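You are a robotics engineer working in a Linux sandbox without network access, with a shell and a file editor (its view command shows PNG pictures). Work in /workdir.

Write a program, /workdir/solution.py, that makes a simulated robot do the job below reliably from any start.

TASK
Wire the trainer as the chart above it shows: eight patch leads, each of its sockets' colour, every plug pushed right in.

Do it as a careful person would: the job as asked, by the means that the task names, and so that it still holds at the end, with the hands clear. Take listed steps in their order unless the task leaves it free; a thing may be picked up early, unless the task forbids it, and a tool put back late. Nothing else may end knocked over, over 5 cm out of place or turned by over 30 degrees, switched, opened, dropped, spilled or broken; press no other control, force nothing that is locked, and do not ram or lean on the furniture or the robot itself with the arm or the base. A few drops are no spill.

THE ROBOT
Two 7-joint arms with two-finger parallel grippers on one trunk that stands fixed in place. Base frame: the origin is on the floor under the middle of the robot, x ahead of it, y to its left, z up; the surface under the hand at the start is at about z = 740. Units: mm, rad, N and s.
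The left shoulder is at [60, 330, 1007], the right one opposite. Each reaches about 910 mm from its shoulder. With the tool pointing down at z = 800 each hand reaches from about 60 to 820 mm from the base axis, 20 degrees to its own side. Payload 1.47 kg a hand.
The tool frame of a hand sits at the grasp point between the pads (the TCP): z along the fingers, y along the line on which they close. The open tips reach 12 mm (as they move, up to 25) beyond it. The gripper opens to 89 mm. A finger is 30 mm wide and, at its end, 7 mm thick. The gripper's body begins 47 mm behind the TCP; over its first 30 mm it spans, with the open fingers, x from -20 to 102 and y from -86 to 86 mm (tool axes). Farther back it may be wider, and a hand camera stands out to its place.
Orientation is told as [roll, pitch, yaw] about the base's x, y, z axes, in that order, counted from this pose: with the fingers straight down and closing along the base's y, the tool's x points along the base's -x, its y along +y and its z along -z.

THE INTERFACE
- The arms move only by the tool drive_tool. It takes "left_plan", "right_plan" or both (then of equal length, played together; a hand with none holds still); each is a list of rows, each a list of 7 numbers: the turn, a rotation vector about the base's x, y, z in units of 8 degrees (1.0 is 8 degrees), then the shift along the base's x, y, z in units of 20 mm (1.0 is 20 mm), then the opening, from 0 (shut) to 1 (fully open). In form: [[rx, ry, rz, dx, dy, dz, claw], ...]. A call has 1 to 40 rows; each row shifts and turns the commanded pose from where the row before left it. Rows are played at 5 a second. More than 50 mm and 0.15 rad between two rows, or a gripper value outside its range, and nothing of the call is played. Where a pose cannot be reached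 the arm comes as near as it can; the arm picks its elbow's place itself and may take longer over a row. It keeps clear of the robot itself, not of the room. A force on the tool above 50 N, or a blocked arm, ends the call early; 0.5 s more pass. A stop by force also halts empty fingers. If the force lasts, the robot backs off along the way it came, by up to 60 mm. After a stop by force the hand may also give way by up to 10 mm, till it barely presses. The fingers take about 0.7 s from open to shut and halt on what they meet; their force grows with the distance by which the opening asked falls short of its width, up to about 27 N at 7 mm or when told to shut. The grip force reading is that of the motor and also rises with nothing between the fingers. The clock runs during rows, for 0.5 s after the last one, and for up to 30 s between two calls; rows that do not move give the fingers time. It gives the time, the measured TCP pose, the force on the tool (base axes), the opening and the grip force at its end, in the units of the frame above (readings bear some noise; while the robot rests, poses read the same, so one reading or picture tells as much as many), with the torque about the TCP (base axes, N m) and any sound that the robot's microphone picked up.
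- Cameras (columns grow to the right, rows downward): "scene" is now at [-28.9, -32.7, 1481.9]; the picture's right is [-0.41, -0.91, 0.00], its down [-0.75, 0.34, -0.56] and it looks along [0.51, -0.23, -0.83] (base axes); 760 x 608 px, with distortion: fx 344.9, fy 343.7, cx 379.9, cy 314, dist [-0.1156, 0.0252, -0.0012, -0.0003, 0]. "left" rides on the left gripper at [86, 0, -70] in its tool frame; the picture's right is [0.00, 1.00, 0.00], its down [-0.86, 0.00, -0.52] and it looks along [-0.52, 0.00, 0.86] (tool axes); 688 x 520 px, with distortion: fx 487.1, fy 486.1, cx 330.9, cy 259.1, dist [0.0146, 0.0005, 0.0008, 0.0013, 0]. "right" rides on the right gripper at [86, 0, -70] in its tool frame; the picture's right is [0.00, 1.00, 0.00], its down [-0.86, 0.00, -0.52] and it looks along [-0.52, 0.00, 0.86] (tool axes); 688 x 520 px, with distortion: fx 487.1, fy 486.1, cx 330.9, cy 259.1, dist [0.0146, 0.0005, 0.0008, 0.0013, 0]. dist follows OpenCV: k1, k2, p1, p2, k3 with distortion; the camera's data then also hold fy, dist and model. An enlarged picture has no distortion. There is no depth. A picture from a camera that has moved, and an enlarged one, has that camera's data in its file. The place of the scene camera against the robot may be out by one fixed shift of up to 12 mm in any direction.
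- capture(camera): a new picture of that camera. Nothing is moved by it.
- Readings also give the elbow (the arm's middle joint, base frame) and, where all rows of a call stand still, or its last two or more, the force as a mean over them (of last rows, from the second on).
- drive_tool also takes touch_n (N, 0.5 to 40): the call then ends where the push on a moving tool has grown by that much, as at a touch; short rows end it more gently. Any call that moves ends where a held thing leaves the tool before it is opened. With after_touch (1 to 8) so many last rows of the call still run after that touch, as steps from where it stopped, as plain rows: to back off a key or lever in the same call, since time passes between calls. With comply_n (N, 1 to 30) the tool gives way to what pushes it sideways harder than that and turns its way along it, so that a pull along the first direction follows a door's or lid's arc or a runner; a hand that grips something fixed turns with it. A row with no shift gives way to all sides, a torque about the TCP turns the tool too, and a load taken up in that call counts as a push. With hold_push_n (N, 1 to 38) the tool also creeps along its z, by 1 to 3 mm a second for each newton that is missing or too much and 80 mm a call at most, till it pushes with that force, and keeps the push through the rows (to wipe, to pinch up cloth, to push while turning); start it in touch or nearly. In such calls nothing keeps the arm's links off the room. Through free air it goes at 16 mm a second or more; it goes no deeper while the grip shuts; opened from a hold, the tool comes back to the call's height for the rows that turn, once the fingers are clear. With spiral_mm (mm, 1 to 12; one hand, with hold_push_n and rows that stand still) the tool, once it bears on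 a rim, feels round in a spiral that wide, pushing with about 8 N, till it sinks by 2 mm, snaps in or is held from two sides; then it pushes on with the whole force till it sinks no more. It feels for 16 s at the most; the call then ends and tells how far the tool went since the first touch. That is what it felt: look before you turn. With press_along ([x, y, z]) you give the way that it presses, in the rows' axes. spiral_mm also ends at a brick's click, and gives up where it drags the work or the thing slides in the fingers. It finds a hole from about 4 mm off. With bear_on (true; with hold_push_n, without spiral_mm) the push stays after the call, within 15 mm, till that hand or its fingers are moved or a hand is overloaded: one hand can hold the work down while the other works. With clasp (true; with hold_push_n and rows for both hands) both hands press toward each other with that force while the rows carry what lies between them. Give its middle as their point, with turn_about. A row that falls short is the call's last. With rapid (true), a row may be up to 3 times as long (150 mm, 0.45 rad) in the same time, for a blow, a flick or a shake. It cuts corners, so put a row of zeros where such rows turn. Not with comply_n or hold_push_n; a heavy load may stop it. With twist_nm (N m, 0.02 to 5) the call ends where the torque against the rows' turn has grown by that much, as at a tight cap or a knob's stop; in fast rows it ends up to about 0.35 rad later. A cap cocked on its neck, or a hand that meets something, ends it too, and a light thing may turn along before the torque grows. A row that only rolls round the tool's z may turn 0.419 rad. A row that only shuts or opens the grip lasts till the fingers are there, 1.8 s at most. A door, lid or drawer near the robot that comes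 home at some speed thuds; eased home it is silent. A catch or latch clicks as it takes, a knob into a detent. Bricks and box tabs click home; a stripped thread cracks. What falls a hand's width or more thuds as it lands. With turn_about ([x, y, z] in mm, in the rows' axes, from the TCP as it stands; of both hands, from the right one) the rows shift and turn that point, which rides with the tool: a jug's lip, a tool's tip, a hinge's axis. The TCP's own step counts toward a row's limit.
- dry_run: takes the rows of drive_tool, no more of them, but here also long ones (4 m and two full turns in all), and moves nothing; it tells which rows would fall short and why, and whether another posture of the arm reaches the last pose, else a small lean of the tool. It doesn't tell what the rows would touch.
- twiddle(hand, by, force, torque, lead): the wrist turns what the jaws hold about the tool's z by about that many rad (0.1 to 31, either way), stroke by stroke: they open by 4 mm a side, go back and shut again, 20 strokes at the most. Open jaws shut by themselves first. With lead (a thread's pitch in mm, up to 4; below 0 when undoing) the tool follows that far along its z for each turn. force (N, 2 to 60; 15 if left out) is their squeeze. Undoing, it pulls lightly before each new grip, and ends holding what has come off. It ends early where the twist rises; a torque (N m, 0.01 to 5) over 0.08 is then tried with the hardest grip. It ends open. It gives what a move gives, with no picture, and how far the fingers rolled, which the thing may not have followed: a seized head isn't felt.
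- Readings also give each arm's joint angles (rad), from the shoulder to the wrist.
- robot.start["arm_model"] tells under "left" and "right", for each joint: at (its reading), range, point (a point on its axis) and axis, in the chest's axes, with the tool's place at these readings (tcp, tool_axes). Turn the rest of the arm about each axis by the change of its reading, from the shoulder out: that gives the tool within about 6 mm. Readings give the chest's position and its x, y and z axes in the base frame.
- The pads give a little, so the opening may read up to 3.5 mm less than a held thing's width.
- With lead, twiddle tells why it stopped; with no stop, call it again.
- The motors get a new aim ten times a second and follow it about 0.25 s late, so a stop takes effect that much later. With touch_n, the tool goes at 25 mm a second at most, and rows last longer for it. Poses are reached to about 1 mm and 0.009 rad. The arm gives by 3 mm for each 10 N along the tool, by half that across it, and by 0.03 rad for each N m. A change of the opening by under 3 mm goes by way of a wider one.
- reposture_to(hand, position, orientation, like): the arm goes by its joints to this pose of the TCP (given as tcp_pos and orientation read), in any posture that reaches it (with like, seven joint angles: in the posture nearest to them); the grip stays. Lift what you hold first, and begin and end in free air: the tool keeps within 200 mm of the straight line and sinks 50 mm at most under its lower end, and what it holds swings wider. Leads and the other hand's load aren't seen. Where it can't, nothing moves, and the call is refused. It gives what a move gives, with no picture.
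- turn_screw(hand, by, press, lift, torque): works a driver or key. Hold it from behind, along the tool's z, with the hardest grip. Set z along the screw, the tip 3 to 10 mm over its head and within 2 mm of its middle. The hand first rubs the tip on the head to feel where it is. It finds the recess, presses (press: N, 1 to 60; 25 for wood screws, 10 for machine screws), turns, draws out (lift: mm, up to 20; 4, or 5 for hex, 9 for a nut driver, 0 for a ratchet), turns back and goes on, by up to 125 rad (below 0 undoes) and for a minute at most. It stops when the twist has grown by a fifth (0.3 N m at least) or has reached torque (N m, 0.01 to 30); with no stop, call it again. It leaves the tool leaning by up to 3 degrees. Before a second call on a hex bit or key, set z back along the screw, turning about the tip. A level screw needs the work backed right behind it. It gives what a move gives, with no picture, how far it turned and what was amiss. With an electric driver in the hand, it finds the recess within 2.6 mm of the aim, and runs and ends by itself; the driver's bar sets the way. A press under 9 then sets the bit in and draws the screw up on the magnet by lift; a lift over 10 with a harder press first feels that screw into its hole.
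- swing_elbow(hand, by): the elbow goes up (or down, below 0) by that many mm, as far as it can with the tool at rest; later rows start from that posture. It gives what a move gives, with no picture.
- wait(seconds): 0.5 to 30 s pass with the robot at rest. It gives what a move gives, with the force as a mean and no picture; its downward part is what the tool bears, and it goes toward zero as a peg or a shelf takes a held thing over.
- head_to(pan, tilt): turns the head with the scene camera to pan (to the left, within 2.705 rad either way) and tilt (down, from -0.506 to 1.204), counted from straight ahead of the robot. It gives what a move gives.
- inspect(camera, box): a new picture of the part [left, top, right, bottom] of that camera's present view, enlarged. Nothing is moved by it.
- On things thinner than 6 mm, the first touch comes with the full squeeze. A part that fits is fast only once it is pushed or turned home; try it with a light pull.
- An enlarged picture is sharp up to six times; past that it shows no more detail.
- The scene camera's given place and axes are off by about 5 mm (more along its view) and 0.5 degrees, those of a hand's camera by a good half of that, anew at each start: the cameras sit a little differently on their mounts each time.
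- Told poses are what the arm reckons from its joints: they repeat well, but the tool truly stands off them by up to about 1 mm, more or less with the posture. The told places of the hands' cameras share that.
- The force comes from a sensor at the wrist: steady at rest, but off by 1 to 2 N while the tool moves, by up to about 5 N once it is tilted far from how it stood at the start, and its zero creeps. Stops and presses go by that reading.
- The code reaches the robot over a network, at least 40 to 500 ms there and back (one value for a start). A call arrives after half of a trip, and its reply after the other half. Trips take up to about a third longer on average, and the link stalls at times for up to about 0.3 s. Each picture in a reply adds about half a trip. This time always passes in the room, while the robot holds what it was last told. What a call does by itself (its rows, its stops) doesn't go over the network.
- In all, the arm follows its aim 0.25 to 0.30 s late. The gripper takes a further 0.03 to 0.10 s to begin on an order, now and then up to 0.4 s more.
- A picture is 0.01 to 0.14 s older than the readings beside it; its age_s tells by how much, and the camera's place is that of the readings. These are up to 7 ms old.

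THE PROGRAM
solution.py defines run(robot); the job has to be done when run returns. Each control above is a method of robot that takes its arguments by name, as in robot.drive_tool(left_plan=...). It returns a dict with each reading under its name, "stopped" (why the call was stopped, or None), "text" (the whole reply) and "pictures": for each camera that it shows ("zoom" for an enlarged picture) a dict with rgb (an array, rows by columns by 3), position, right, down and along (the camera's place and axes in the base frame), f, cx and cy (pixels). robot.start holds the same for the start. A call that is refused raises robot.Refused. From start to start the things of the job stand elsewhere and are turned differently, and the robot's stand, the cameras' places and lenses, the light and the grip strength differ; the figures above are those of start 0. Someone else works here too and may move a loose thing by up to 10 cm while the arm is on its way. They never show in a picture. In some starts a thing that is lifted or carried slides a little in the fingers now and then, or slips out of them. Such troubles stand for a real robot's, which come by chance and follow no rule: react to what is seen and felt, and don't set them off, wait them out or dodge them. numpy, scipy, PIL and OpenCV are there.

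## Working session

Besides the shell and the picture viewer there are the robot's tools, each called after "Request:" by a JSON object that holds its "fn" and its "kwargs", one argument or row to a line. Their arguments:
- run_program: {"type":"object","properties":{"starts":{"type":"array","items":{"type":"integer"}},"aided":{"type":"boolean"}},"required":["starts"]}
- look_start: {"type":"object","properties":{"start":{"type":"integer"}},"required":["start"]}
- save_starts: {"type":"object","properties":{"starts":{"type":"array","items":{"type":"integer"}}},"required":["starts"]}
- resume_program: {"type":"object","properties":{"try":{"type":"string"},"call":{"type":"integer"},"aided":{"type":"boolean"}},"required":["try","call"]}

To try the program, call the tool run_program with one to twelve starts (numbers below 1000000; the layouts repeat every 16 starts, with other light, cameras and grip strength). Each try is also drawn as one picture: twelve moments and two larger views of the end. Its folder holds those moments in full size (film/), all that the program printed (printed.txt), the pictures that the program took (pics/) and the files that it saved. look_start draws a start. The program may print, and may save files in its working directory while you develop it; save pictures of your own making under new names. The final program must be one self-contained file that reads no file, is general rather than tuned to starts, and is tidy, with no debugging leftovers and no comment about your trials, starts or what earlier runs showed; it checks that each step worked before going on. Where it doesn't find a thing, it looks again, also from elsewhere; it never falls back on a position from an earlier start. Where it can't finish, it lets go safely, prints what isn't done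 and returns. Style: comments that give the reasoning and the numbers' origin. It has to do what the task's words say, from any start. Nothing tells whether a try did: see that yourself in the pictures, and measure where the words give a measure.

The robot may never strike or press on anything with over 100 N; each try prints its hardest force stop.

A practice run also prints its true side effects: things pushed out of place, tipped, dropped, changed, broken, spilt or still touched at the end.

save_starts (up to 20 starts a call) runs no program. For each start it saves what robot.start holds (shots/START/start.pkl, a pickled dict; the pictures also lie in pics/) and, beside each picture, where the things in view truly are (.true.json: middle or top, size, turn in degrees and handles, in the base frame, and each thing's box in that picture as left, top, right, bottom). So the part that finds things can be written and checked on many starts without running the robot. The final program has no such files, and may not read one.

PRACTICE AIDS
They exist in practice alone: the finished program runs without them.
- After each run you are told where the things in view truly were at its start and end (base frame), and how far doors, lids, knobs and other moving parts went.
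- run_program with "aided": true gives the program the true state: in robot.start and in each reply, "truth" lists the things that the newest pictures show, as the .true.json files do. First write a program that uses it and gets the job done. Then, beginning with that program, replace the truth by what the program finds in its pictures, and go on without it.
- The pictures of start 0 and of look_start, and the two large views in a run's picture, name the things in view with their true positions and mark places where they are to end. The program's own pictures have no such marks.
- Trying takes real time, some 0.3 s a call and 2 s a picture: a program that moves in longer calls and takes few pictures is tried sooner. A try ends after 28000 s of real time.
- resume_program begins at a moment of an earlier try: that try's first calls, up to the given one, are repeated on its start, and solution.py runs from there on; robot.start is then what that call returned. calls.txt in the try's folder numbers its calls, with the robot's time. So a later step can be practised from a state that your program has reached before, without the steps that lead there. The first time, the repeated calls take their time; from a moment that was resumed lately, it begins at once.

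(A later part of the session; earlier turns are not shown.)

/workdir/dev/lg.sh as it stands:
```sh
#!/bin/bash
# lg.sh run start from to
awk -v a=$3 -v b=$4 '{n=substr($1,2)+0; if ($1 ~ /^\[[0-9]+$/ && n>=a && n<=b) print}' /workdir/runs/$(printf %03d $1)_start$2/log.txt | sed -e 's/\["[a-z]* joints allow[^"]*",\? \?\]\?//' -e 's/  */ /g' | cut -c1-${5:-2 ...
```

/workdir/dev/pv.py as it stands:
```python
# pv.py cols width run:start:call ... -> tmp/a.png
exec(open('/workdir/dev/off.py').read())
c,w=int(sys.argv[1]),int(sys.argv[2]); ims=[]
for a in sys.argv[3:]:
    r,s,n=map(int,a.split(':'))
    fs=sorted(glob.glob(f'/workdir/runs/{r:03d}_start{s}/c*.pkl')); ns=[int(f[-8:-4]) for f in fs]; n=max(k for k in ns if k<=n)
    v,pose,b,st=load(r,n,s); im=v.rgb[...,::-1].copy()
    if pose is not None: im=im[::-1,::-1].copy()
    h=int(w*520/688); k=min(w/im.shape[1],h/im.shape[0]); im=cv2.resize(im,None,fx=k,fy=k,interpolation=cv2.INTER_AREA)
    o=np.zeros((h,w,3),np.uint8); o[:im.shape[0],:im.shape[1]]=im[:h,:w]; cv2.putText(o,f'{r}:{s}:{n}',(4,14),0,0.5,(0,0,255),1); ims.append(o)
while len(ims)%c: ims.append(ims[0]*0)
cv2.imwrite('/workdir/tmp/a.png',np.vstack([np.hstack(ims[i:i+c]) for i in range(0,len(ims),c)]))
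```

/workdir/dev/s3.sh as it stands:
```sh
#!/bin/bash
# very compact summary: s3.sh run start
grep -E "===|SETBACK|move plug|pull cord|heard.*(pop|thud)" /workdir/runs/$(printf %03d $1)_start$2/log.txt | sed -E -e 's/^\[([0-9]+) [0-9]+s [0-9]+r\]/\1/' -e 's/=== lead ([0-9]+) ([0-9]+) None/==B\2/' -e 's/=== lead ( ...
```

```bash
cd /workdir && grep -E "SETBACK.*(left the tool|slipped)" runs/01[68]_start*/log.txt runs/02*_start*/log.txt | sed 's/runs.//; s/.log.txt//' | cut -c1-150; echo; dev/lg.sh 21 62 978 1037 175 | grep -v "way in"
```

```text
016_start18:[224 483s 879r] SETBACK the green plug slipped out of the fingers
016_start18:[246 544s 1004r] SETBACK the right hand was stopped: stopped in row 12 (right hand): the held thing left the tool; the commanded pose is n
016_start18:[261 586s 1080r] SETBACK the right hand was stopped: stopped in row 9 (right hand): the held thing left the tool; the commanded pose is no
016_start19:[383 826s 1466r] SETBACK the yellow plug slipped out of the fingers
016_start21:[405 860s 1555r] SETBACK the yellow plug slipped out of the fingers
016_start25:[320 618s 1233r] SETBACK the yellow plug slipped out of the fingers
016_start28:[541 1054s 1791r] SETBACK the yellow plug slipped out of the fingers
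016_start28:[782 1473s 2467r] SETBACK the right hand was stopped: stopped in row 1 (right hand): the held thing left the tool; the commanded pose is n
016_start30:[405 750s 1404r] SETBACK the right arm was stopped: stopped (right hand): the held thing left the tool; the commanded pose is now the meas
016_start30:[554 1025s 1964r] SETBACK the left hand was stopped: stopped in row 3 (left hand): the held thing left the tool; the commanded pose is now
018_start32:[636 1156s 1937r] SETBACK the left hand was stopped: stopped in row 2 (left hand): the held thing left the tool; the commanded pose is now
018_start36:[654 1103s 2049r] SETBACK the yellow plug slipped out of the fingers
018_start44:[500 966s 1674r] SETBACK the left hand was stopped: stopped in row 5 (left hand): the held thing left the tool; the commanded pose is now 
018_start44:[785 1415s 2557r] SETBACK the left hand was stopped: stopped in row 7 (left hand): the held thing left the tool; the commanded pose is now
020_start50:[239 498s 822r] SETBACK the green plug slipped out of the fingers
020_start50:[465 980s 1683r] SETBACK the left hand was stopped: stopped in row 2 (left hand): the held thing left the tool; the commanded pose is now 
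020_start51:[113 206s 349r] SETBACK the right hand was stopped: stopped in row 3 (right hand): the held thing left the tool; the commanded pose is now
021_start62:[446 889s 1643r] SETBACK the yellow plug slipped out of the fingers
021_start62:[1027 1897s 3182r] SETBACK the left hand was stopped: stopped in row 2 (left hand): the held thing left the tool; the commanded pose is no
021_start63:[379 732s 1465r] SETBACK the right hand was stopped: stopped in row 4 (right hand): the held thing left the tool; the commanded pose is no

[978 1805s 2978r] drive_tool left 1.8s 1.8r [245. 174.6 773.2] F [ 0.5 0.4 -0.3] w 25.7 q [ 2.48 -1.03 -1.61 2.57 -1.07 1.59 0.38] 
[979 1807s 2980r] drive_tool left 1.5s 1.9r [244.8 175.1 769.1] F [ 0.2 0.8 -0.1] w 25.7 q [ 2.49 -1.03 -1.62 2.57 -1.08 1.58 0.38] stopped in row 3 (left hand): TOUCH 
[979 1808s 2980r] touch [-0.18 0.3 -0.96]
[980 1808s 2981r] at hand -5.9 0.9 -5 score 0.71
[981 1808s 2983r] drive_tool left 1.7s 2.1r [244.8 175.1 769.2] F [ 0.4 0.6 -0.6] w 12.0 q [ 2.49 -1.03 -1.62 2.57 -1.08 1.58 0.38] 
[981 1810s 2983r] closed 11.0 12.0
[982 1810s 2986r] drive_tool left 1.1s 2.4r [244.5 175. 794.9] F [ 0.2 0.6 -0.9] w 12.0 q [ 2.44 -1.01 -1.52 2.56 -1.01 1.62 0.36] 
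[983 1811s 2987r] cord overhead [-151.25 152.36 -0. ]
[984 1811s 3033r] drive_tool left 17.0s 45.4r [433. 93.9 981.2] F [ 0.1 0.6 -0.2] w 12.0 q [ 2.25 -1.71 -1.07 2.12 -1.11 1.64 -1.46] 
[984 1828s 3033r] swivel 11.6 1.7 [ 2.25 -1.71 -1.07 2.12 -1.11 1.64 -1.46] [ 2.42 0.2 -2.16 2.17 0.74 1.24 -2.84]
[985 1828s 3039r] reposture_to left 2.0s 6.4r [301.1 83.8 907.6] F [-0.1 0.7 -0.3] w 12.0 q [ 2.33 -0.78 -1.61 2.15 -0.2 1.44 -2.13] 
[985 1830s 3039r] swivel 0.0 0.0 [ 2.33 -0.78 -1.61 2.15 -0.2 1.44 -2.13] [ 1.85 -0.72 -1.31 2.22 -0.22 1.01 -2.11]
[986 1830s 3043r] reposture_to left 1.5s 3.8r [434. 94.6 981.1] F [-0.2 0.5 -0.4] w 12.0 q [ 1.85 -0.72 -1.31 2.21 -0.22 1.01 -2.1 ] 
[987 1832s 3046r] drive_tool left 1.5s 3.2r [479.7 94.5 945.4] F [ 0.1 0.7 -0.1] w 12.0 q [ 2.06 -0.72 -1.56 2.1 -0.25 0.97 -2.17] 
[988 1833s 3048r] gripped front 2.7 (76) rear 2.5 (0.068) aside -0.0
[988 1833s 3048r] rings [0, 2] bench [-1.4 -1.45 -1.39] hole [0. 0.01 0. ]
[989 1833s 3053r] drive_tool left 2.2s 5.1r [462.1 67.9 907.7] F [-2.2 1.6 3.3] w 12.0 q [ 2.15 -0.72 -1.63 2.19 -0.28 0.84 -2.13] 
[990 1836s 3056r] drive_tool left 1.4s 2.8r [461.7 66.7 906.4] F [-1.2 0.7 1.1] w 12.0 q [ 2.15 -0.72 -1.63 2.19 -0.28 0.83 -2.13] stopped in row 4 (left hand): TOUCH 
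[990 1837s 3056r] probe (0, 0) from [-10.76 0.16 -0.33] to [-10.13 -1.53 -0.63] F [-1.63 0.32 0.63]
[991 1837s 3058r] drive_tool left 1.1s 2.3r [459.3 68.4 911.1] F [0.2 0.6 0. ] w 12.0 q [ 2.13 -0.72 -1.61 2.2 -0.28 0.84 -2.13] 
[992 1838s 3060r] drive_tool left 0.9s 1.9r [460.3 69.1 911.9] F [0. 0.7 0.3] w 12.0 q [ 2.13 -0.72 -1.61 2.2 -0.28 0.84 -2.13] 
[993 1839s 3063r] drive_tool left 1.9s 3.1r [463.6 68.5 908.2] F [-0.2 0.5 0.7] w 12.0 q [ 2.15 -0.72 -1.63 2.19 -0.28 0.84 -2.13] stopped in row 6 (left hand): TOUCH 
[993 1841s 3063r] probe (1.8, 0) from [-15. 2.24 -0.29] to [-10.05 1.67 -0.64] F [-0.64 0.57 0.23]
[994 1841s 3065r] drive_tool left 1.0s 1.6r [460.5 69.1 911.3] F [-0.2 0.9 -0.1] w 12.0 q [ 2.13 -0.72 -1.61 2.2 -0.28 0.84 -2.13] 
[995 1842s 3066r] drive_tool left 0.9s 1.7r [459. 67.4 909. ] F [0.3 1. 0.1] w 12.0 q [ 2.14 -0.72 -1.62 2.2 -0.28 0.83 -2.13] 
[996 1843s 3070r] drive_tool left 1.9s 3.6r [461.7 66.7 905.9] F [-0.1 0.5 -0.3] w 12.0 q [ 2.15 -0.72 -1.63 2.19 -0.28 0.83 -2.13] stopped in row 6 (left hand): TOUCH 
[996 1845s 3070r] probe (-1.8, 0) from [-13.91 -1.25 -0.12] to [-9.77 -1.8 -0.53] F [0.14 0.04 0.57]
[997 1845s 3072r] drive_tool left 0.9s 1.8r [459.2 67.2 909.1] F [0.2 0.4 0.1] w 12.0 q [ 2.14 -0.72 -1.62 2.2 -0.28 0.83 -2.13] 
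[998 1846s 3074r] drive_tool left 1.0s 1.9r [458.8 69.5 910.1] F [0.4 0.6 0. ] w 12.0 q [ 2.12 -0.72 -1.61 2.2 -0.28 0.84 -2.13] 
[999 1846s 3078r] drive_tool left 1.8s 4.8r [462.1 68.8 906. ] F [-0.3 0.8 0.5] w 12.0 q [ 2.15 -0.73 -1.63 2.19 -0.29 0.83 -2.13] stopped in row 5 (left hand): TOUCH 
[999 1848s 3078r] probe (0, 1.8) from [-14.78 0.5 1.32] to [-9.55 -0.36 1.04] F [-0.57 0.55 0.59]
[1000 1848s 3080r] drive_tool left 0.9s 1.4r [459. 69.5 909.3] F [0.1 0.3 0.2] w 12.0 q [ 2.13 -0.72 -1.61 2.2 -0.28 0.84 -2.13] 
[1001 1849s 3082r] drive_tool left 0.9s 1.7r [460.4 66.5 910.5] F [ 0.1 0.4 -0.1] w 12.0 q [ 2.14 -0.72 -1.62 2.19 -0.28 0.84 -2.12] 
[1002 1850s 3085r] drive_tool left 1.7s 3.9r [463.6 66.5 907.3] F [-0.3 0.4 0.1] w 12.0 q [ 2.15 -0.73 -1.64 2.18 -0.29 0.84 -2.13] stopped in row 5 (left hand): TOUCH 
[1002 1852s 3085r] probe (0, -1.8) from [-13.98 -0.02 -1.95] to [-9.41 0.05 -2.01] F [-0.28 0.1 0.41]
[1003 1852s 3087r] drive_tool left 1.0s 2.1r [460.6 66.9 910.3] F [-0.3 0.4 -0.2] w 12.0 q [ 2.14 -0.73 -1.62 2.19 -0.28 0.84 -2.12] 
[1004 1853s 3091r] drive_tool left 1.3s 3.6r [477.5 90.4 942.6] F [ 0.2 0.2 -0.1] w 12.0 q [ 2.07 -0.73 -1.56 2.11 -0.27 0.96 -2.15] 
[1005 1854s 3093r] rings [0, 2] bench [-1.83 -1.73 -1.11] hole [0.01 0.01 0.01]
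[1006 1854s 3095r] drive_tool left 1.6s 2.0r [471.8 101.2 937.7] F [-0.3 0.4 0.2] w 12.0 q [ 2.02 -0.74 -1.54 2.15 -0.27 0.96 -2.17] 
[1007 1856s 3097r] rings [0, 2] bench [-1.68 -1.63 -1.49] hole [0.02 0.01 0.02]
[1008 1856s 3099r] drive_tool left 1.5s 2.2r [482.5 80.2 947.5] F [-0.2 1.1 -0.2] w 12.0 q [ 2.12 -0.73 -1.58 2.08 -0.26 0.97 -2.14] 
[1009 1857s 3101r] rings [0, 2] bench [-1.05 -1.01 -1.65] hole [0. 0.01 0. ]
[1010 1857s 3108r] drive_tool left 3.8s 7.4r [433.3 93. 980.5] F [ 0.1 0.6 -0.1] w 12.0 q [ 1.86 -0.72 -1.31 2.21 -0.23 1.01 -2.1 ] 
[1010 1861s 3108r] SETBACK the red plug sits badly in the fingers
[1010 1861s 3108r] swivel 1.5 1.4 [ 1.86 -0.72 -1.31 2.21 -0.23 1.01 -2.1 ] [ 2.79 -1.46 -1.41 2.29 -1.59 1.14 -2.71]
[1011 1861s 3114r] reposture_to left 2.6s 5.8r [ 262. -147.8 899.6] F [0.4 0.3 0.2] w 12.0 q [ 2.78 -1.39 -1.43 2.29 -1.55 1.07 -2.71] 
[1012 1864s 3127r] drive_tool left 5.3s 12.7r [ 261.4 -147.3 785. ] F [0.7 0.9 0.2] w 12.0 q [ 2.81 -1.48 -1.72 2.29 -1.84 0.93 -2.65] 
[1013 1869s 3131r] drive_tool left 1.9s 4.8r [ 261. -147.6 769.2] F [0.8 0.8 0.5] w 12.0 q [ 2.82 -1.49 -1.76 2.29 -1.88 0.9 -2.64] stopped in row 5 (left hand): TOUCH 
[1014 1871s 3133r] drive_tool left 1.2s 2.0r [ 261. -147.6 769.3] F [0.4 0.5 0.2] w 25.9 q [ 2.82 -1.49 -1.76 2.29 -1.88 0.9 -2.64] 
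[1015 1872s 3138r] drive_tool left 1.8s 4.5r [ 261.4 -107. 854.9] F [0.2 0.3 0.5] w 25.9 q [ 2.64 -1.4 -1.53 2.43 -1.64 0.98 -2.71] 
[1016 1874s 3143r] drive_tool left 5.7s 5.5r [261.3 -72.7 965.9] F [0. 0.7 0.4] w 25.9 q [ 2.51 -1.37 -1.19 2.44 -1.31 1.15 -2.81] 
[1017 1880s 3145r] shot
[1017 1880s 3145r] === lead 0 9 9
[1018 1880s 3148r] reposture_to left 3.0s 3.5r [ 311.1 -11. 1079.6] F [ 0.7 0.5 -0.2] w 25.9 q [ 1.81 -0.18 -0.76 1.84 -0.18 1.51 -2.55] 
[1019 1882s 3150r] reposture_to left 1.7s 2.0r [ 366.3 -77.8 1006.3] F [-0.1 0.4 -0.2] w 25.9 q [ 1.34 0.4 -0.68 1.48 0.47 1.66 -2.52] 
[1020 1884s 3152r] drive_tool left 1.5s 1.8r [ 365.9 -77.7 1006.5] F [ 0.3 0.7 -0.2] w 88.8 q [ 1.34 0.4 -0.68 1.48 0.47 1.65 -2.52] 
[1022 1886s 3155r] drive_tool left 1.8s 1.4r [ 365.9 -77.7 1006.5] F [ 0.2 0.4 -0.1] w 25.7 q [ 1.34 0.4 -0.68 1.48 0.47 1.65 -2.52] 
[1022 1888s 3156r] survey [-80. 12.] r(-204,-68) 0.94 c0/0 y(-75,-48) 0.41 c230/13
[1022 1888s 3156r] free plug doubts [9] [[46.0]]
[1022 1888s 3156r] free plug 9 [-204.43 -68.65 6.5 ] [-0.69 -0.73 0. ] expected [-195. -82. 6.5] [ 0. -1. 0.]
[1022 1888s 3156r] take left red [-204.43 -68.65 6.5 ] [-0.69 -0.73 0. ] Grip(slant=60.0, twist=0, behind=19.0, opening=26.0) (0.0, 0.0) 0.34403696940637474
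[1023 1888s 3159r] reposture_to left 3.6s 4.4r [ 544. -240.1 1133.4] F [ 1.2 0.7 -0.7] w 25.7 q [ 1.31 0.48 -0.45 1.37 -0.66 0.61 -2.13] 
[1024 1891s 3161r] reposture_to left 2.1s 2.2r [ 525.1 -206.6 1185.6] F [ 1.2 0.8 -0.2] w 25.7 q [ 0.91 0.33 -0.32 1.51 -1.6 -0.35 -2.24] 
[1025 1893s 3166r] reposture_to left 1.7s 4.4r [ 311.7 -110.5 861.8] F [ 16.8 -13. 6.2] w 29.5 q [ 0.87 0.67 -0.17 1.55 -2.39 -1.03 -2.01] 
[1026 1895s 3171r] close look [([3.1, 0.4], np.float64(0.79))]
[1027 1895s 3182r] drive_tool left 2.3s 10.8r [ 293.1 -135.6 852.6] F [ 6. -1.9 2.3] w 28.1 q [ 0.93 0.7 -0.16 1.52 -2.4 -0.99 -1.95] stopped in row 2 (left hand): the held th
[1027 1897s 3182r] SETBACK the left hand was stopped: stopped in row 2 (left hand): the held thing left the tool; the commanded pose is now the measured one
[1028 1897s 3195r] drive_tool left 5.6s 13.8r [ 310.2 -108.3 962.9] F [ 0. 0.3 -0.6] w 26.4 q [ 0.91 0.57 -0.21 1.39 -2.47 -1.24 -1.83] 
[1029 1903s 3197r] shot
[1029 1903s 3197r] === lead 0 9 9
[1030 1903s 3199r] reposture_to left 2.3s 2.2r [ 343.6 -266.7 1126.4] F [ 0.6 0.6 -0.5] w 26.4 q [ 0.62 0.5 0.26 1.31 -2.09 -0.74 -1.73] 
[1031 1905s 3201r] reposture_to left 2.0s 2.3r [ 471.9 -304.8 1167.2] F [ 0.5 0.6 -0.5] w 26.4 q [ 0.31 0.52 0.81 1.48 -1.31 0.21 -1.76] 
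[1032 1907s 3203r] reposture_to left 2.0s 1.7r [ 337.1 -190.2 1027.3] F [0.3 0.7 0.1] w 26.4 q [ 0.03 0.52 1.29 1.65 -0.52 1.14 -1.78] 
[1033 1909s 3205r] reposture_to left 1.4s 1.4r [ 366.2 -70.9 1006.8] F [ 0.3 0.4 -0.1] w 26.4 q [-0.15 0.69 1.35 1.53 -0.34 1.59 -1.94] 
[1034 1910s 3206r] drive_tool left 1.6s 1.2r [ 366.6 -71.1 1006.2] F [ 0. 0.4 -0.2] w 88.8 q [-0.15 0.7 1.34 1.52 -0.34 1.59 -1.94] 
[1036 1912s 3209r] drive_tool left 1.9s 1.4r [ 366.6 -71.1 1006.2] F [ 0.1 0.5 -0.1] w 25.7 q [-0.15 0.7 1.34 1.52 -0.34 1.59 -1.94] 
[1036 1914s 3209r] survey [-80. 18.] r(-204,-68) 0.94 c0/0 y(-69,-37) 0.47 c178/0
[1036 1914s 3209r] free plug doubts [9] [[33.0]]
[1036 1914s 3209r] free plug 9 [-204.89 -68.98 6.5 ] [-0.69 -0.73 0. ] expected [-204.43 -68.65 6.5 ] [-0.69 -0.73 0. ]
[1036 1914s 3210r] berth red [-204.89 -68.98 6.5 ] [-0.69 -0.73 0. ] to [-195. -82. 6.5] [ 0. -1. 0.] (90, 0, 19.0, 26.0) 1.2130490113777201
[1036 1914s 3210r] take left red [-204.89 -68.98 6.5 ] [-0.69 -0.73 0. ] Grip(slant=90, twist=0, behind=19.0, opening=26.0) (0.0, 0.0) 1.2130490113777201
[1037 1914s 3214r] reposture_to left 3.6s 5.5r [ 558.5 -247.7 1264. ] F [ 1.4 0.7 -0.3] w 25.7 q [ 0.24 0.65 1.08 1.07 -0.92 0.74 -1.96] 
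```

```bash
cd /workdir && cat > tmp/t31.py <<'E'
import re,glob,numpy as np,sys
for f in sorted(glob.glob('runs/%s_start*/log.txt'%sys.argv[1])):
    L=open(f).read().splitlines(); ctx=''; last=-9
    for i,l in enumerate(L):
        m=re.search(r'\] (take|lay|berth|move plug|pull cord|swivel|probe|stage|push|survey|gripped|rings|closed|touch|change grip|close look|SETBACK|=== lead|follow|sockets)',l)
        if m: ctx=m.group(1)
        m=re.search(r'\[(\d+) .*(drive_tool|reposture_to) (\w+) .*?r \[(.*?)\] F \[(.*?)\] w (\S+)',l)
        if m:
            F=np.array(m.group(5).split(),float); n=int(m.group(1))
            if np.linalg.norm(F)>7 and not any('stage' in x or '] push' in x for x in L[i+1:i+2]):
                print(f[5:17],n,ctx,m.group(2),m.group(3),m.group(4),F,m.group(6), 'pop' if 'pop' in l else '')
E
python tmp/t31.py '02[01]'; sed -n 1,140p src/55_plans.py
```

```text
020_start48/ 493 take reposture_to left  658.1  -34.9 1300.3 [-0.1 -5.4  4.8] 25.7 
020_start48/ 511 rings drive_tool left  449.2 -112.6  831.4 [-4.3 -2.7  5. ] 11.9 
020_start49/ 366 === lead reposture_to right  370.1 -163.   931.1 [ 16.1  13.8 -15. ] 29.9 
020_start50/ 328 rings drive_tool left 461.9 354.3 918.6 [0.8 2.2 8.9] 12.0 
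020_start50/ 1031 swivel reposture_to left 436.7 282.4 976.9 [-1.6  6.6 -8.4] 12.0 
020_start50/ 1036 rings drive_tool left 487.3 270.6 946.5 [-4.6  7.5 -7.1] 12.0 
020_start51/ 542 touch drive_tool left 487.6 361.2 773.7 [0.5 1.5 9.1] 9.9 
020_start52/ 382 === lead reposture_to left  669.4  237.6 1142.9 [ 0.7 -5.8 -5. ] 26.0 
020_start53/ 629 touch drive_tool left 356.6 250.7 772.3 [-0.2 -2.3  7.2] 2.0 
021_start62/ 1025 take reposture_to left  311.7 -110.5  861.8 [ 16.8 -13.    6.2] 29.5 
021_start63/ 327 swivel reposture_to right 495.7 166.4 889.7 [ 27.5 -24.7  -7.8] 12.1 
021_start63/ 328 swivel drive_tool right 502.6 161.6 870.  [ 8.1 -8.   0. ] 12.1 
021_start65/ 183 take reposture_to right  628.  -226.2 1245.3 [ 0.   5.7 -5.3] 25.5 
021_start65/ 196 swivel reposture_to right  398.3 -159.4  907.5 [-0.6  5.3 -4.9] 12.0 
021_start65/ 197 swivel drive_tool right  439.1 -159.6  866.2 [-0.4  5.4 -4.9] 12.0 
021_start65/ 199 rings drive_tool right  437.4 -117.2  843.7 [-0.6  5.3 -4.8] 12.0 
021_start65/ 200 rings drive_tool right  449.4 -116.5  831.9 [-3.5  5.8 -2.3] 12.0 
021_start65/ 206 push drive_tool right  455.5 -117.3  826.9 [-0.8  5.3 -4.6] 16.8 
021_start65/ 211 === lead reposture_to right  532.5  -97.3 1213.4 [ 0.3  5.5 -5.3] 26.0 
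# The fingers meet a plug at 60 degrees: steeper, the gripper would touch the trainer's face when
# the plug is in; flatter, the camera would touch the bench when it is picked up.
SLANT = 60.0
GRIP_BEHIND = 19.0      # the fingertip's middle behind the plug's face: 6 mm spare at the socket
OPEN, NARROW = 26.0, 18.5       # openings that fit between a lead's two plugs, and beside another lead
RELEASE = 17.0          # the opening that fits between sockets
CAGE = 13.7             # the opening in which a 13 mm plug lies free but can't turn
HANG = 287.0            # how far a plug is lifted when the lead's other pin leaves the bench
ARC = 26.0              # the cord arcs out of a level plug, and hangs this far behind its tail
READY = 150.0           # the height at which the hand has room to swivel over the bench
HEADINGS = (45, 0, 90)  # of a held plug as its lead is laid, in degrees from the wall
LOWER_ORDER = (11, 12, 13, 14, 15, 10, 9, 8)
PATIENCE = 12           # setbacks after which a lead is given up
DRAG = 70.0             # a plug dragged by a little more than its length lies in line with the pull

# How the fingers take a lying plug: at what angle to its pin, how far turned about the upright
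# (180: with the camera over the pin), how far behind its face, and how wide open.
Grip = namedtuple("Grip", "slant twist behind opening", defaults=(SLANT, 0, GRIP_BEHIND, OPEN))
USUAL = Grip()
# Slants, twists and places along the plug. For a socket it has to sit in the fingers as usual. A steeper
# grip keeps the camera well off the cord, and can be changed to that. Just to move a plug any will do.
USUAL_GRIPS = ([SLANT], [0], [GRIP_BEHIND])
STEEP_GRIPS = ((90, 75), (0, -18, 18, -35, 35), [GRIP_BEHIND])
ANY_GRIPS = ((90, 75, 105, 60, 120), (0, -18, 18, -35, 35, 180, 162, 198), (GRIP_BEHIND, 8, -2, 28))


def skew(grip):
    """By how much the closing fingers turn the plug, as they bring it square to themselves."""
    return (grip.twist + 90) % 180 - 90


def squared(grip):
    return grip._replace(twist=grip.twist - skew(grip))


def grasp_pose(plug, bench, grip=USUAL):
    """The tool's pose round a lying plug, with the lowest corner of its pads on the bench."""
    axes = turn(UP, grip.twist) @ hold_frame(plug.pin * [1, 1, 0], UP, grip.slant)
    tip = plug.at(grip.behind)
    tip[2] = bench.origin[2] + PAD_CORNER[0] * abs(axes[2, 0])
    return tip - PAD_CORNER[2] * axes[:, 2], axes


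def bite(grip):
    """The length of a plug's body that the pads get between them. Leaning, they reach down to its
    middle only near their lowest corner."""
    lean = np.cos(np.radians(grip.slant))
    toward = np.array([max(-15, 15 - BODY_R / max(abs(lean), 0.01)), 15])
    ends = grip.behind + toward * np.copysign(1, lean) * np.cos(np.radians(grip.twist))
    return np.ptp(np.clip(ends, 0, BODY_LEN + 3))


def askew(grip):
    """Whether the pads get too short a hold on a plug to bring it square to themselves."""
    return skew(grip) != 0 and bite(grip) < 20


def crowding(plug, grip=USUAL):
    """The square mm of cords, and of other plugs, where the fingers come down and close."""
    if plug.around is None:
        return 0.0, 0.0
    lean, half = np.cos(np.radians(grip.slant)), int(grip.opening / 2 + 8.5)      # a finger is 7 mm thick
    # Counted toward the pads' lowest corner, beyond which a leaning finger overhangs the bench.
    toward, aside = np.meshgrid(np.arange(-15, 16 + 12 * abs(lean)), np.arange(-half, half + 1.0))
    behind = toward * np.copysign(1, lean)
    c, s = np.cos(np.radians(grip.twist)), np.sin(np.radians(grip.twist))
    cells = tuple(np.rint([grip.behind + c * behind + s * aside, c * aside - s * behind]).astype(int) + AROUND)
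    # Away from that corner the fingers slope up over a cord that lies flat.
    weight = np.where((15 - toward) * abs(lean) < 5, 1.0, 0.4)
    return float((plug.around[0][cells] * weight).sum()), float(plug.around[1][cells].sum())


def hover_pose(grasp):
    """From here the camera sees the plug ahead of the fingertips."""
    return grasp[0] + 16 * UP - 80 * grasp[1][:, 2], grasp[1]


def shifted(pose, shift):
    return pose[0] + shift, pose[1]


def camera_room(bench, plug, socket):
    """How far to the side of the cord that arcs out of a socket the camera comes down, when its
    free plug is taken by the usual grip. Pressed down, the arc would shove the plug away."""
    position, axes = grasp_pose(plug, bench)
    fingers, camera = bench.local([position, position + axes @ Arm.CAMERA])[:, 1] - SOCKETS[socket, 1]
    return camera * np.sign(fingers)


def swing(bench, pin, goal):
    """The turn about the upright, in degrees, from one heading of a plug to another. Of two ways
    that are nearly as long it is the one by which the pin points away from the trainer, since by
    the other a plugged cord winds round the fingers."""
    first, last = (np.degrees(np.arctan2(-p @ bench.axes[:, 1], -p @ bench.axes[:, 0])) for p in (pin, goal))
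    return last - first if abs(last - first) < 235 else (last - first + 180) % 360 - 180


def moving_poses(bench, plug, grip, place, last):
    """Lift a plug, carry it over and lower it till it is nearly at its place, with the hand as for the grip `last`."""
    lifted = shifted(grasp_pose(plug, bench, grip), 60 * UP - 15 * plug.pin)
    target = grasp_pose(place, bench, last)
    over = shifted(target, 60 * UP)
    halfway = (lifted[0] + over[0]) / 2, turn(UP, (swing(bench, plug.pin, place.pin) - skew(grip)) / 2) @ lifted[1]
    return [lifted, halfway, over, shifted(target, 16 * UP)]


def lifting_poses(bench, plug, over):
    """Lift a lead by this plug: straight up at first, since the pin may be next to the trainer's side,
    then to over a point. A plug under the chart's corner is first drawn back from there."""
    grasp, pin = grasp_pose(plug, bench), usual_hold(None).at(-PIN_LEN)
    for back in (15, 45, 75, 105):
        poses = [shifted(grasp, height * UP - back * plug.pin) for height in ((170,) if back == 15 else (35, 170))]
        poses += [hanging_pose(bench, over, plug.pin, HANG + h) for h in (-60, 30)]
        path = line_of_poses(shifted(poses[-3], -60 * UP), poses[-3]) + line_of_poses(*poses[-3:-1]) + poses[-1:]
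        if bench.gap(np.array([position + axes @ pin for position, axes in path])).min() > 8:
            return poses
    return None


def hanging_pose(bench, below, pin, height):
    """The tool's pose that holds a plug level along `pin`, with its cord hanging over a point."""
    return shifted(grasp_pose(Plug(None, below + (ARC + PLUG_LEN) * pin, pin), bench), height * UP)


def laying_poses(bench, free, pin):
    """With the held plug along `pin`: lower the hanging one and drag it till it lies as `free`.
    Held 180 mm high, the cord is just taut 145 mm from the lying plug's tail."""
    touch = free.at(-PIN_LEN - DRAG)
    return [hanging_pose(bench, touch, pin, HANG + 30), hanging_pose(bench, touch, pin, HANG - 10),
            hanging_pose(bench, free.at(PLUG_LEN + 145), pin, 180)]


def lead_line(bench, socket, free):
    """About where a lead with one plug in lies: straight out from its socket, then round to the free plug."""
    root, tail = bench.point([-105, SOCKETS[socket, 1], 0]), free.at(PLUG_LEN)
    corner = bench.point([bench.local(tail)[0] - 10, SOCKETS[socket, 1], 0])
    t = np.linspace(0, 1, 24)[:, None]
    return np.vstack([(1 - t) ** 2 * root + 2 * t * (1 - t) * corner + t ** 2 * tail, free.at(np.arange(34, -16, -8))])
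```

```bash
cd /workdir && python dev/pv.py 3 640 20:53:680 20:49:135 18:46:480 18:36:885 21:62:560 21:63:349; dev/s3.sh 20 53 150 | sed -n 1,200p | tail -42
```

```text
 B11@15 B12@53 B13@93 T3@124 {149 !! the yellow plug didn't snap into socket 3} T3@156 {224 !! the pin didn't go into socket 3} T3@231 {263 !! the yellow plug didn't snap into socket 3} T3@269 {273 move plug yellow [-142 -226 6 ]} {286 !! not taken} T3@287 B14@326 T5@360 B15@389 {394 move plug green [ 78 -280 6 ]} {406 !! a lead had to be moved first} B15@407 T6@437 T7@465 B10@494 T4@529 T2@559 {586 !! STOP touch} T2@587 {630 !! the fingers didn't close on the yellow lead alone} T2@633 {655 POP} {669 THUD} T2@676 {696 !! not taken} T2@697 {705 !! not taken} T2@706 {714 !! not taken} T2@715 {723 !! not taken} T2@724 {732 !! not taken} T2@733 {741 !! not taken} T2@742 {750 !! not taken} T2@751 {759 !! not taken} T2@760 {768 !! not taken} T2@769 {777 !! not taken} B9@778 B8@817 T1@849 T0@880
```

View /workdir/tmp/a.png

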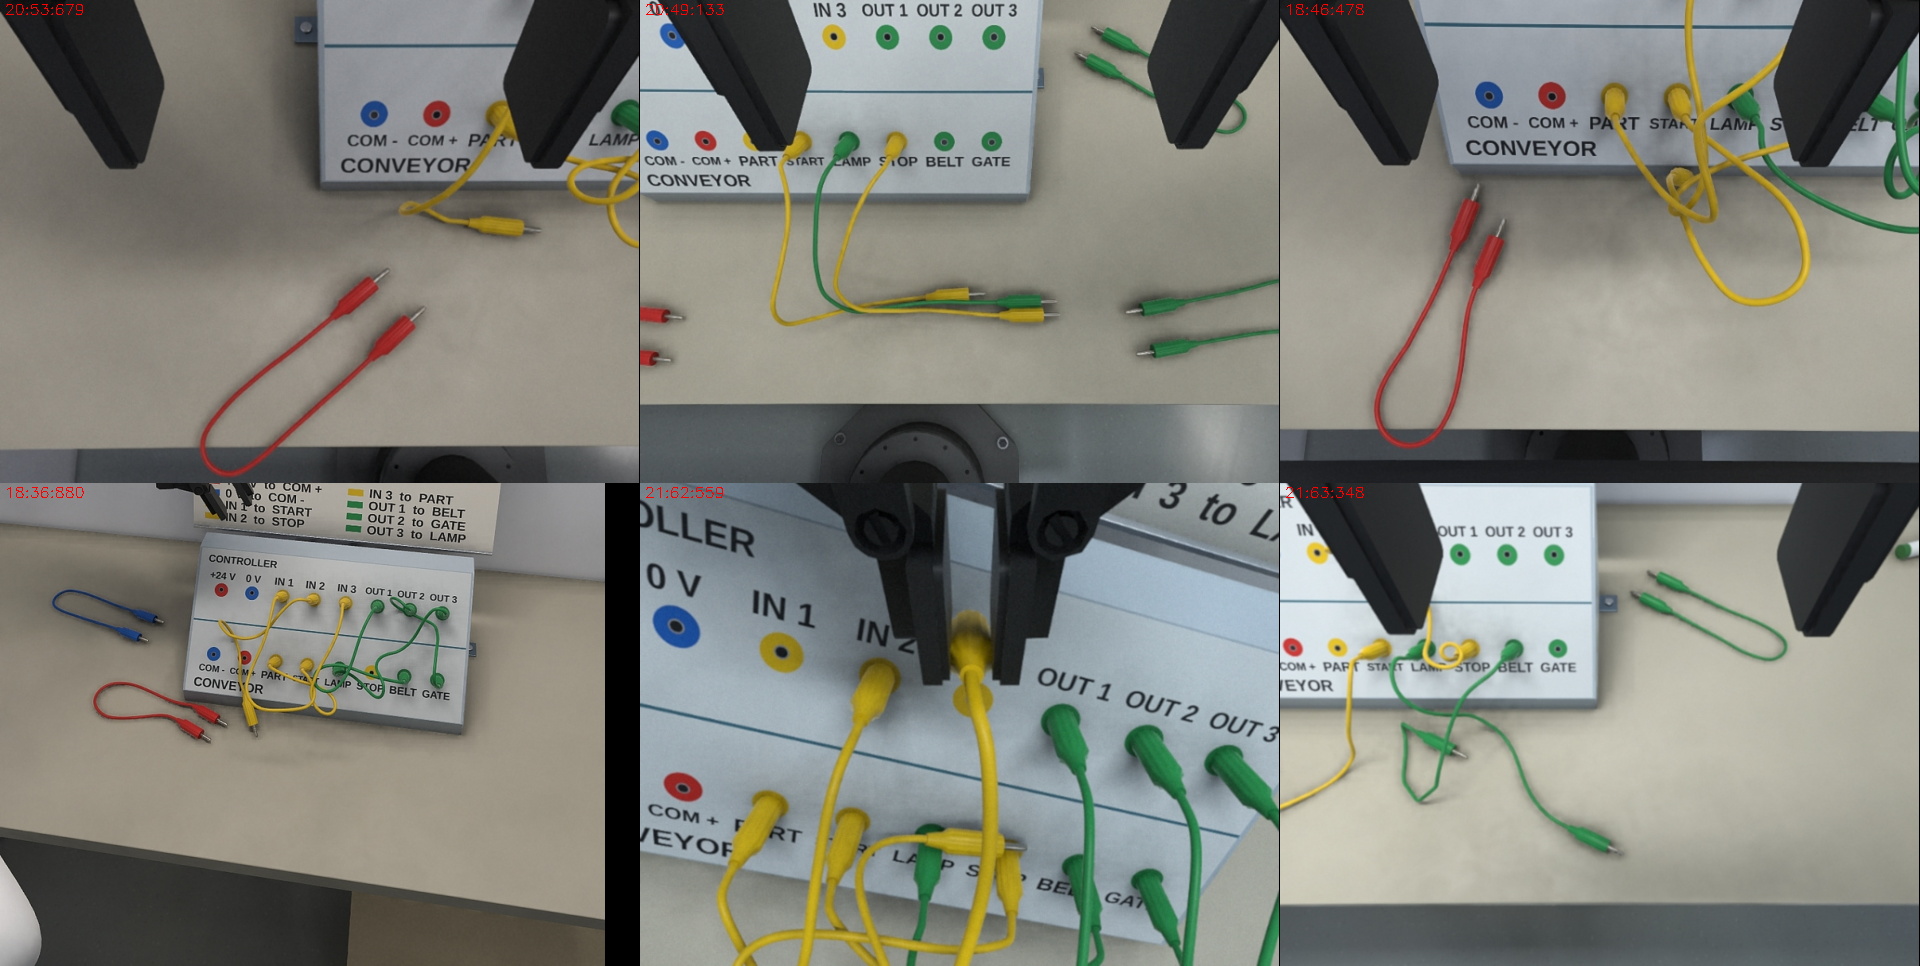

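```bash
cd /workdir && sed -n 140,285p src/55_plans.py; sed -n 1,60p src/20_arm.py; cat dev/feas.py | head -40; dev/lg.sh 20 53 697 706 200 | grep -v "drive_tool\|reposture"
```

```text
def nearest(points, others):
    """For each point, the distance to the nearest of the others."""
    return np.linalg.norm(points[:, None] - others, axis=2).min(1, initial=np.inf)


def as_held(plug, pose):
    """A plug in the axes of the tool."""
    return Plug(plug.colour, (plug.face - pose[0]) @ pose[1], plug.pin @ pose[1])


def usual_hold(colour, grip=USUAL):
    """The plug in the tool's axes after a grip. The hand's camera shows it 1.4 mm nearer to the
    fingertips than its measures alone would put it."""
    plug = Plug(colour, (BODY_R - 1.4) * UP, [1, 0, 0])
    return as_held(plug, grasp_pose(plug, Bench(np.zeros(3), 0), squared(grip)))


def slant_of(held):
    return np.degrees(np.arctan2(-held.pin[0], held.pin[2]))


def pin_pose(held, tip, pin, back):
    """The tool's pose that puts the held plug's pin tip at a point, pointing along `pin`."""
    squaring = Rotation.from_rotvec(np.cross(held.pin, unit(held.pin * [1, 0, 1]))).as_matrix()
    axes = hold_frame(pin, back, slant_of(held)) @ squaring
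    return tip - axes @ held.at(-PIN_LEN), axes


class WayIn:
    """How a hand comes to a socket: it leans over the face toward `back`, which is
    `azimuth` degrees from up the slope toward the left."""

    def __init__(self, bench, hand, socket, azimuth):
        self.bench, self.hand, self.socket, self.azimuth = bench, hand, socket, azimuth
        self.hole, self.out = bench.point(SOCKETS[socket]), bench.way(FACE_N)
        self.back = bench.way(turn(FACE_N, azimuth) @ FACE_UP)
        self.aside = np.cross(self.out, self.back)
        self.plan, self.cost = None, 0.0        # the arm's plan, from the entry in and out again

    def pose(self, held, out, back=0.0, aside=0.0):
        """The tool's pose with the pin's tip so many mm from the socket's mouth."""
        return pin_pose(held, self.hole + out * self.out + back * self.back + aside * self.aside,
                        -self.out, self.back)

    def standoff(self, held, aside=0.0):
        """Here the camera sees the socket past the plug, and bare face behind the plug."""
        return self.pose(held, 25, 42, aside + (0 if self.socket < 8 else -8 * np.sign(self.azimuth)))

    def entry(self):
        """Where the way in begins: above the plugs that are in, and the arcs of their cords."""
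        held = usual_hold(None)
        position, axes = self.standoff(held)
        height = self.bench.local(position + axes @ held.at(-PIN_LEN))[2]
        return position + self.bench.way([-40, 0, (192 if self.socket < 8 else 130) - height]), axes

    def ready(self, plug):
        """Before the hand swivels to the entry, it holds its plug level in front of the trainer,
        between the socket and a lying plug."""
        x, y, _ = self.bench.local(plug.at(PLUG_LEN))
        return self.bench.point([min(x, -150), (2 * SOCKETS[self.socket, 1] + y) / 3, 0])

    def way_out(self, pose):
        """Back along the fingers to where the plug can be seen, then clear of the cords."""
        seen = shifted(pose, -55 * pose[1][:, 2])
        return [seen, shifted(seen, 35 * self.back + 35 * self.out + 45 * UP)]

    def in_and_out(self, held):
        seated = self.pose(held, -PIN_LEN)
        return [self.standoff(held), seated, *self.way_out(seated)]

    def room(self, plugged):
        """How far the opening fingers stay from the plugs in other sockets."""
        if not plugged:
            return np.inf
        heights = np.arange(0, PLUG_LEN + 1, 3.0)
        position, axes = self.pose(usual_hold(None), -PIN_LEN)
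        x, y, z = ((self.bench.point(SOCKETS[list(plugged), None] + heights[:, None] * FACE_N) - position) @ axes).T
        # Half the gripper's width along the tool, from pictures: pad, finger, its joint, knuckles.
        half = RELEASE / 2 + np.interp(z, [-47, -30, -20, -16, 7, 9], [42, 20, 20, 13.5, 13.5, 7])
        gaps = np.array([np.abs(x) - np.where(z > -47, 15, 20), np.abs(y) - half, z - PAD_CORNER[2]])
        radius = np.interp(heights, [BODY_LEN, PLUG_LEN], [BODY_R, TAIL_R])[:, None]
        return (np.linalg.norm(np.maximum(gaps, 0), axis=0) - radius).min()


class Litter:
    """What the newest pictures showed lying on the bench: a map for each colour, and the plugs."""

    CELL = 2.0

    def __init__(self):
        self.corner = np.array([BENCH_FRONT - 30, -660.0])
        x, y = np.meshgrid(np.arange(self.corner[0], BENCH_BACK, self.CELL),
                           np.arange(self.corner[1], -self.corner[1], self.CELL), indexing="ij")
        self.cells = np.stack([x, y, np.full_like(x, 3.0)], -1)
        self.maps = {colour: np.zeros(x.shape, bool) for colour in COLOURS}
        self.plugs = []

    def note(self, view, bench, plugged):
        """Take in a picture. Returns the plugs that it shows."""
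        free = 1 - hidden_mask(view, bench, plugged)
        free[[0, -1]] = free[:, [0, -1]] = 0
        plane = bench.point(self.cells)
        seen = (view.sample(free, plane) > 0) & (np.linalg.norm(plane - view.eye, axis=2) < 700)
        for colour, chance in view.colours().items():
            self.maps[colour][seen] = view.sample(chance, plane)[seen] > 0.25
        found = lying_plugs(view, bench, plugged)
        for plug in found:
            plug.around = surroundings(view, plug, found)
        self.plugs = found + [p for p in self.plugs
                              if not seen[self.index(bench, p.at(np.array([-5, 20, 45])))].all()
                              and all(np.linalg.norm(p.at(15) - q.at(15)) > 12 for q in found)]
        return found

    def index(self, bench, points):
        k = np.rint((bench.local(points)[..., :2] - self.corner) / self.CELL).astype(int)
        return tuple(np.moveaxis(np.clip(k, 0, np.array(self.cells.shape[:2]) - 1), -1, 0))

    def joined(self, bench, plug):
        """The cells that its colour runs on to from a plug, and the other plugs there, nearest first."""
        # Grown by a cell or two, a cord is still in one piece where another one crosses it.
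        parts = ndimage.label(ndimage.binary_dilation(self.maps[plug.colour], iterations=2))[0]
        mine = np.isin(parts, parts[self.index(bench, plug.at(np.arange(5, 40, 5)))]) & (parts > 0)
        others = [p for p in self.plugs if p.colour == plug.colour and mine[self.index(bench, p.at(15))]
                  and np.linalg.norm(p.at(15) - plug.at(15)) > 12]
        return mine, sorted(others, key=lambda p: np.linalg.norm(p.face - plug.face))

    def without(self, bench, plug, mates=1):
        """The litter as it will be once a plug's lead is lifted, with `mates` more plugs on the bench."""
        (cells, others), rest = self.joined(bench, plug), copy.copy(self)
        # More plugs than that mean that another lead touches this one, and can't be told from it.
        if len(others) <= mates:
            rest.maps = {**self.maps, plug.colour: self.maps[plug.colour] & ~cells}
        rest.plugs = [p for p in self.plugs if p not in others[:mates] and not p.matches(plug)]
        return rest

    def add(self, bench, plug):
        """Enter a plug that has been laid down but not yet seen."""
        self.maps[plug.colour][self.index(bench, plug.at(np.arange(-PIN_LEN, 100, self.CELL)))] = True

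    def room(self, colours=COLOURS):
        """For each cell, the distance to the nearest lead."""
        return cv2.distanceTransform(1 - np.any([self.maps[c] for c in colours], axis=0).astype(np.uint8),
                                     cv2.DIST_L2, 3).clip(0, 500) * self.CELL


class Arm:
    """Kinematics of one arm from robot.start["arm_model"], with spheres for its bulk.

    drive_tool solves the joints locally and stalls at a joint's end, so postures are chosen here."""

    # Spheres: (index of the joint that carries it, offset from that joint's point with all joints
    # at zero, radius). The radii are generous guesses from the scene camera's view of the arm.
    LINK_BALLS = [(1, (0, 0, 110), 68), (1, (0, 0, 200), 62), (3, (0, 0, 0), 100),
                  (3, (-77, 0, 95), 68), (3, (-77, 0, 180), 55), (3, (-77, 0, 260), 62),
                  (4, (0, 0, 0), 80), (5, (-76, 0, 0), 58), (5, (-76, 0, 60), 48)]
    CAMERA = (86, 0, -72)
    # Spheres in the tool frame: flange, body, cable box, knuckles, camera and its bracket, fingers.
    HAND_BALLS = [((0, 0, -140), 42), ((0, 22, -100), 38), ((0, -22, -100), 38),
                  ((0, 50, -125), 25), ((0, -50, -125), 25), ((0, 30, -55), 22), ((0, -30, -55), 22),
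                  (CAMERA, 22), ((60, 0, -105), 16), ((0, 0, -15), 20), ((0, 0, 10), 10)]

    def __init__(self, start, hand):
        model, chest = start["arm_model"][hand], np.array(start["chest position"], float)
        self.hand = hand
        self.limits = np.array(model["range"], float)
        # Beyond these the wrist folds into the forearm, and the forearm into the upper arm.
        self.limits[5, 1] = min(self.limits[5, 1], 2.45)
        self.limits[3, 1] = min(self.limits[3, 1], 2.93)
        self._set(np.array(model["point"]) + chest, unit(model["axis"]), np.array(model["tcp"]) + chest,
                  Rotation.from_matrix(np.array(model["tool_axes"]).T).as_matrix())
        tcp, axes, points, joint_axes, _ = self.chain(-np.array([model["at"]], float))
        self._set(points[0], joint_axes[0], tcp[0], axes[0])
        self.shoulder = self.points[0]
        self.radii = np.array([b[2] for b in self.LINK_BALLS] + [b[1] for b in self.HAND_BALLS], float)
        self.rng = np.random.default_rng(1)

    def _set(self, points, axes, tcp, tool):
        self.points, self.axes, self.tcp, self.tool = points, axes, tcp, tool
        self.skew = [np.cross(np.eye(3), a) for a in axes]

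    def chain(self, Q):
        """For postures Q (n x 7): TCP, tool axes, joint points, joint axes and link rotations."""
        R, t = np.broadcast_to(np.eye(3), (len(Q), 3, 3)), np.zeros((len(Q), 3))
        points, axes, links = [], [], []
        sin, cos = np.sin(Q), np.cos(Q)
        for i, K in enumerate(self.skew):
            p = R @ self.points[i] + t
            points.append(p)
            axes.append(R @ self.axes[i])
            R = R @ (np.eye(3) + sin[:, i, None, None] * K + (1 - cos[:, i, None, None]) * (K @ K))
            t = p - R @ self.points[i]
            links.append(R)
        return R @ self.tcp + t, R @ self.tool, np.stack(points, 1), np.stack(axes, 1), links

    def pose(self, q):
        tcp, axes = self.chain(np.array([q], float))[:2]
        return tcp[0], axes[0]

    def balls(self, Q):
        tcp, axes, points, _, links = self.chain(Q)
        return np.stack([points[:, j] + links[j] @ np.array(o, float) for j, o, _ in self.LINK_BALLS]
                        + [tcp + axes @ np.array(o, float) for o, _ in self.HAND_BALLS], 1)

    @staticmethod
    def _jacobian(tcp, points, axes):
exec(open('/workdir/dev/off.py').read())
B=pickle.load(open('/workdir/tmp/benches.pkl','rb')); P=pickle.load(open('/workdir/tmp/plugs.pkl','rb'))
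PAIRS=[(0,9),(1,8),(2,11),(3,13),(4,10),(5,14),(6,15),(7,12)]
def fake(s):
    st=start(s); _R=Rig.__init__; Rig.__init__=lambda *a:None; job=Job(None); Rig.__init__=_R; rig=job.rig
    rig.now=dict(st); rig.arms={h:Arm(st,h) for h in HANDS}; rig.parked=set(); rig.cords=np.zeros((0,4)); rig.bench=Bench([*B[s][0][:2],740],B[s][1]); rig.aim={}
    job.colours=cols; job.leads=[Lead(u,l,cols[l]) for u,l in PAIRS]
    plugs=[Plug(*p) for side in P[s] for p in side]
    job.litter.plugs=plugs
    for p in plugs:
        m=min((q for q in plugs if q is not p and q.colour==p.colour),key=lambda q:abs(np.linalg.norm(q.face-p.face)-38)+50*(1-q.pin@p.pin))
        pts=np.vstack([p.at(np.arange(-10,150,1.0)),np.linspace(p.at(150),m.at(150),40)])
        for o in (-2,0,2): job.litter.maps[p.colour][job.litter.index(job.bench,pts+[o,0,0])]=True
    return job
[697 1209s 2485r] shot
[697 1209s 2485r] === lead 2 11 2
[701 1215s 2492r] survey [-65. 42.] r(-167,116) 0.84 c0/0 r(-138,143) 0.82 c0/0 y(-97,27) 0.74 c27/8
[701 1215s 2492r] free plug doubts [11] [[30.0]]
[701 1215s 2492r] free plug 11 [-97.6 27.62 6.5 ] [-0.11 -0.99 0. ] expected [-97.66 30.89 6.5 ] [-0.11 -0.99 0. ]
[701 1215s 2492r] way in 11 left (np.float64(9.4), 47)
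[701 1215s 2492r] way in 11 right (np.float64(10.6), -47)
[705 1220s 2499r] survey [-34. 45.] r(-167,117) 0.93 c0/0 r(-139,143) 0.93 c0/0 y(-97,29) 0.80 c30/0
[705 1220s 2499r] SETBACK the free yellow plug couldn't be taken as it lay
[706 1220s 2501r] shot
[706 1220s 2501r] === lead 2 11 2
```

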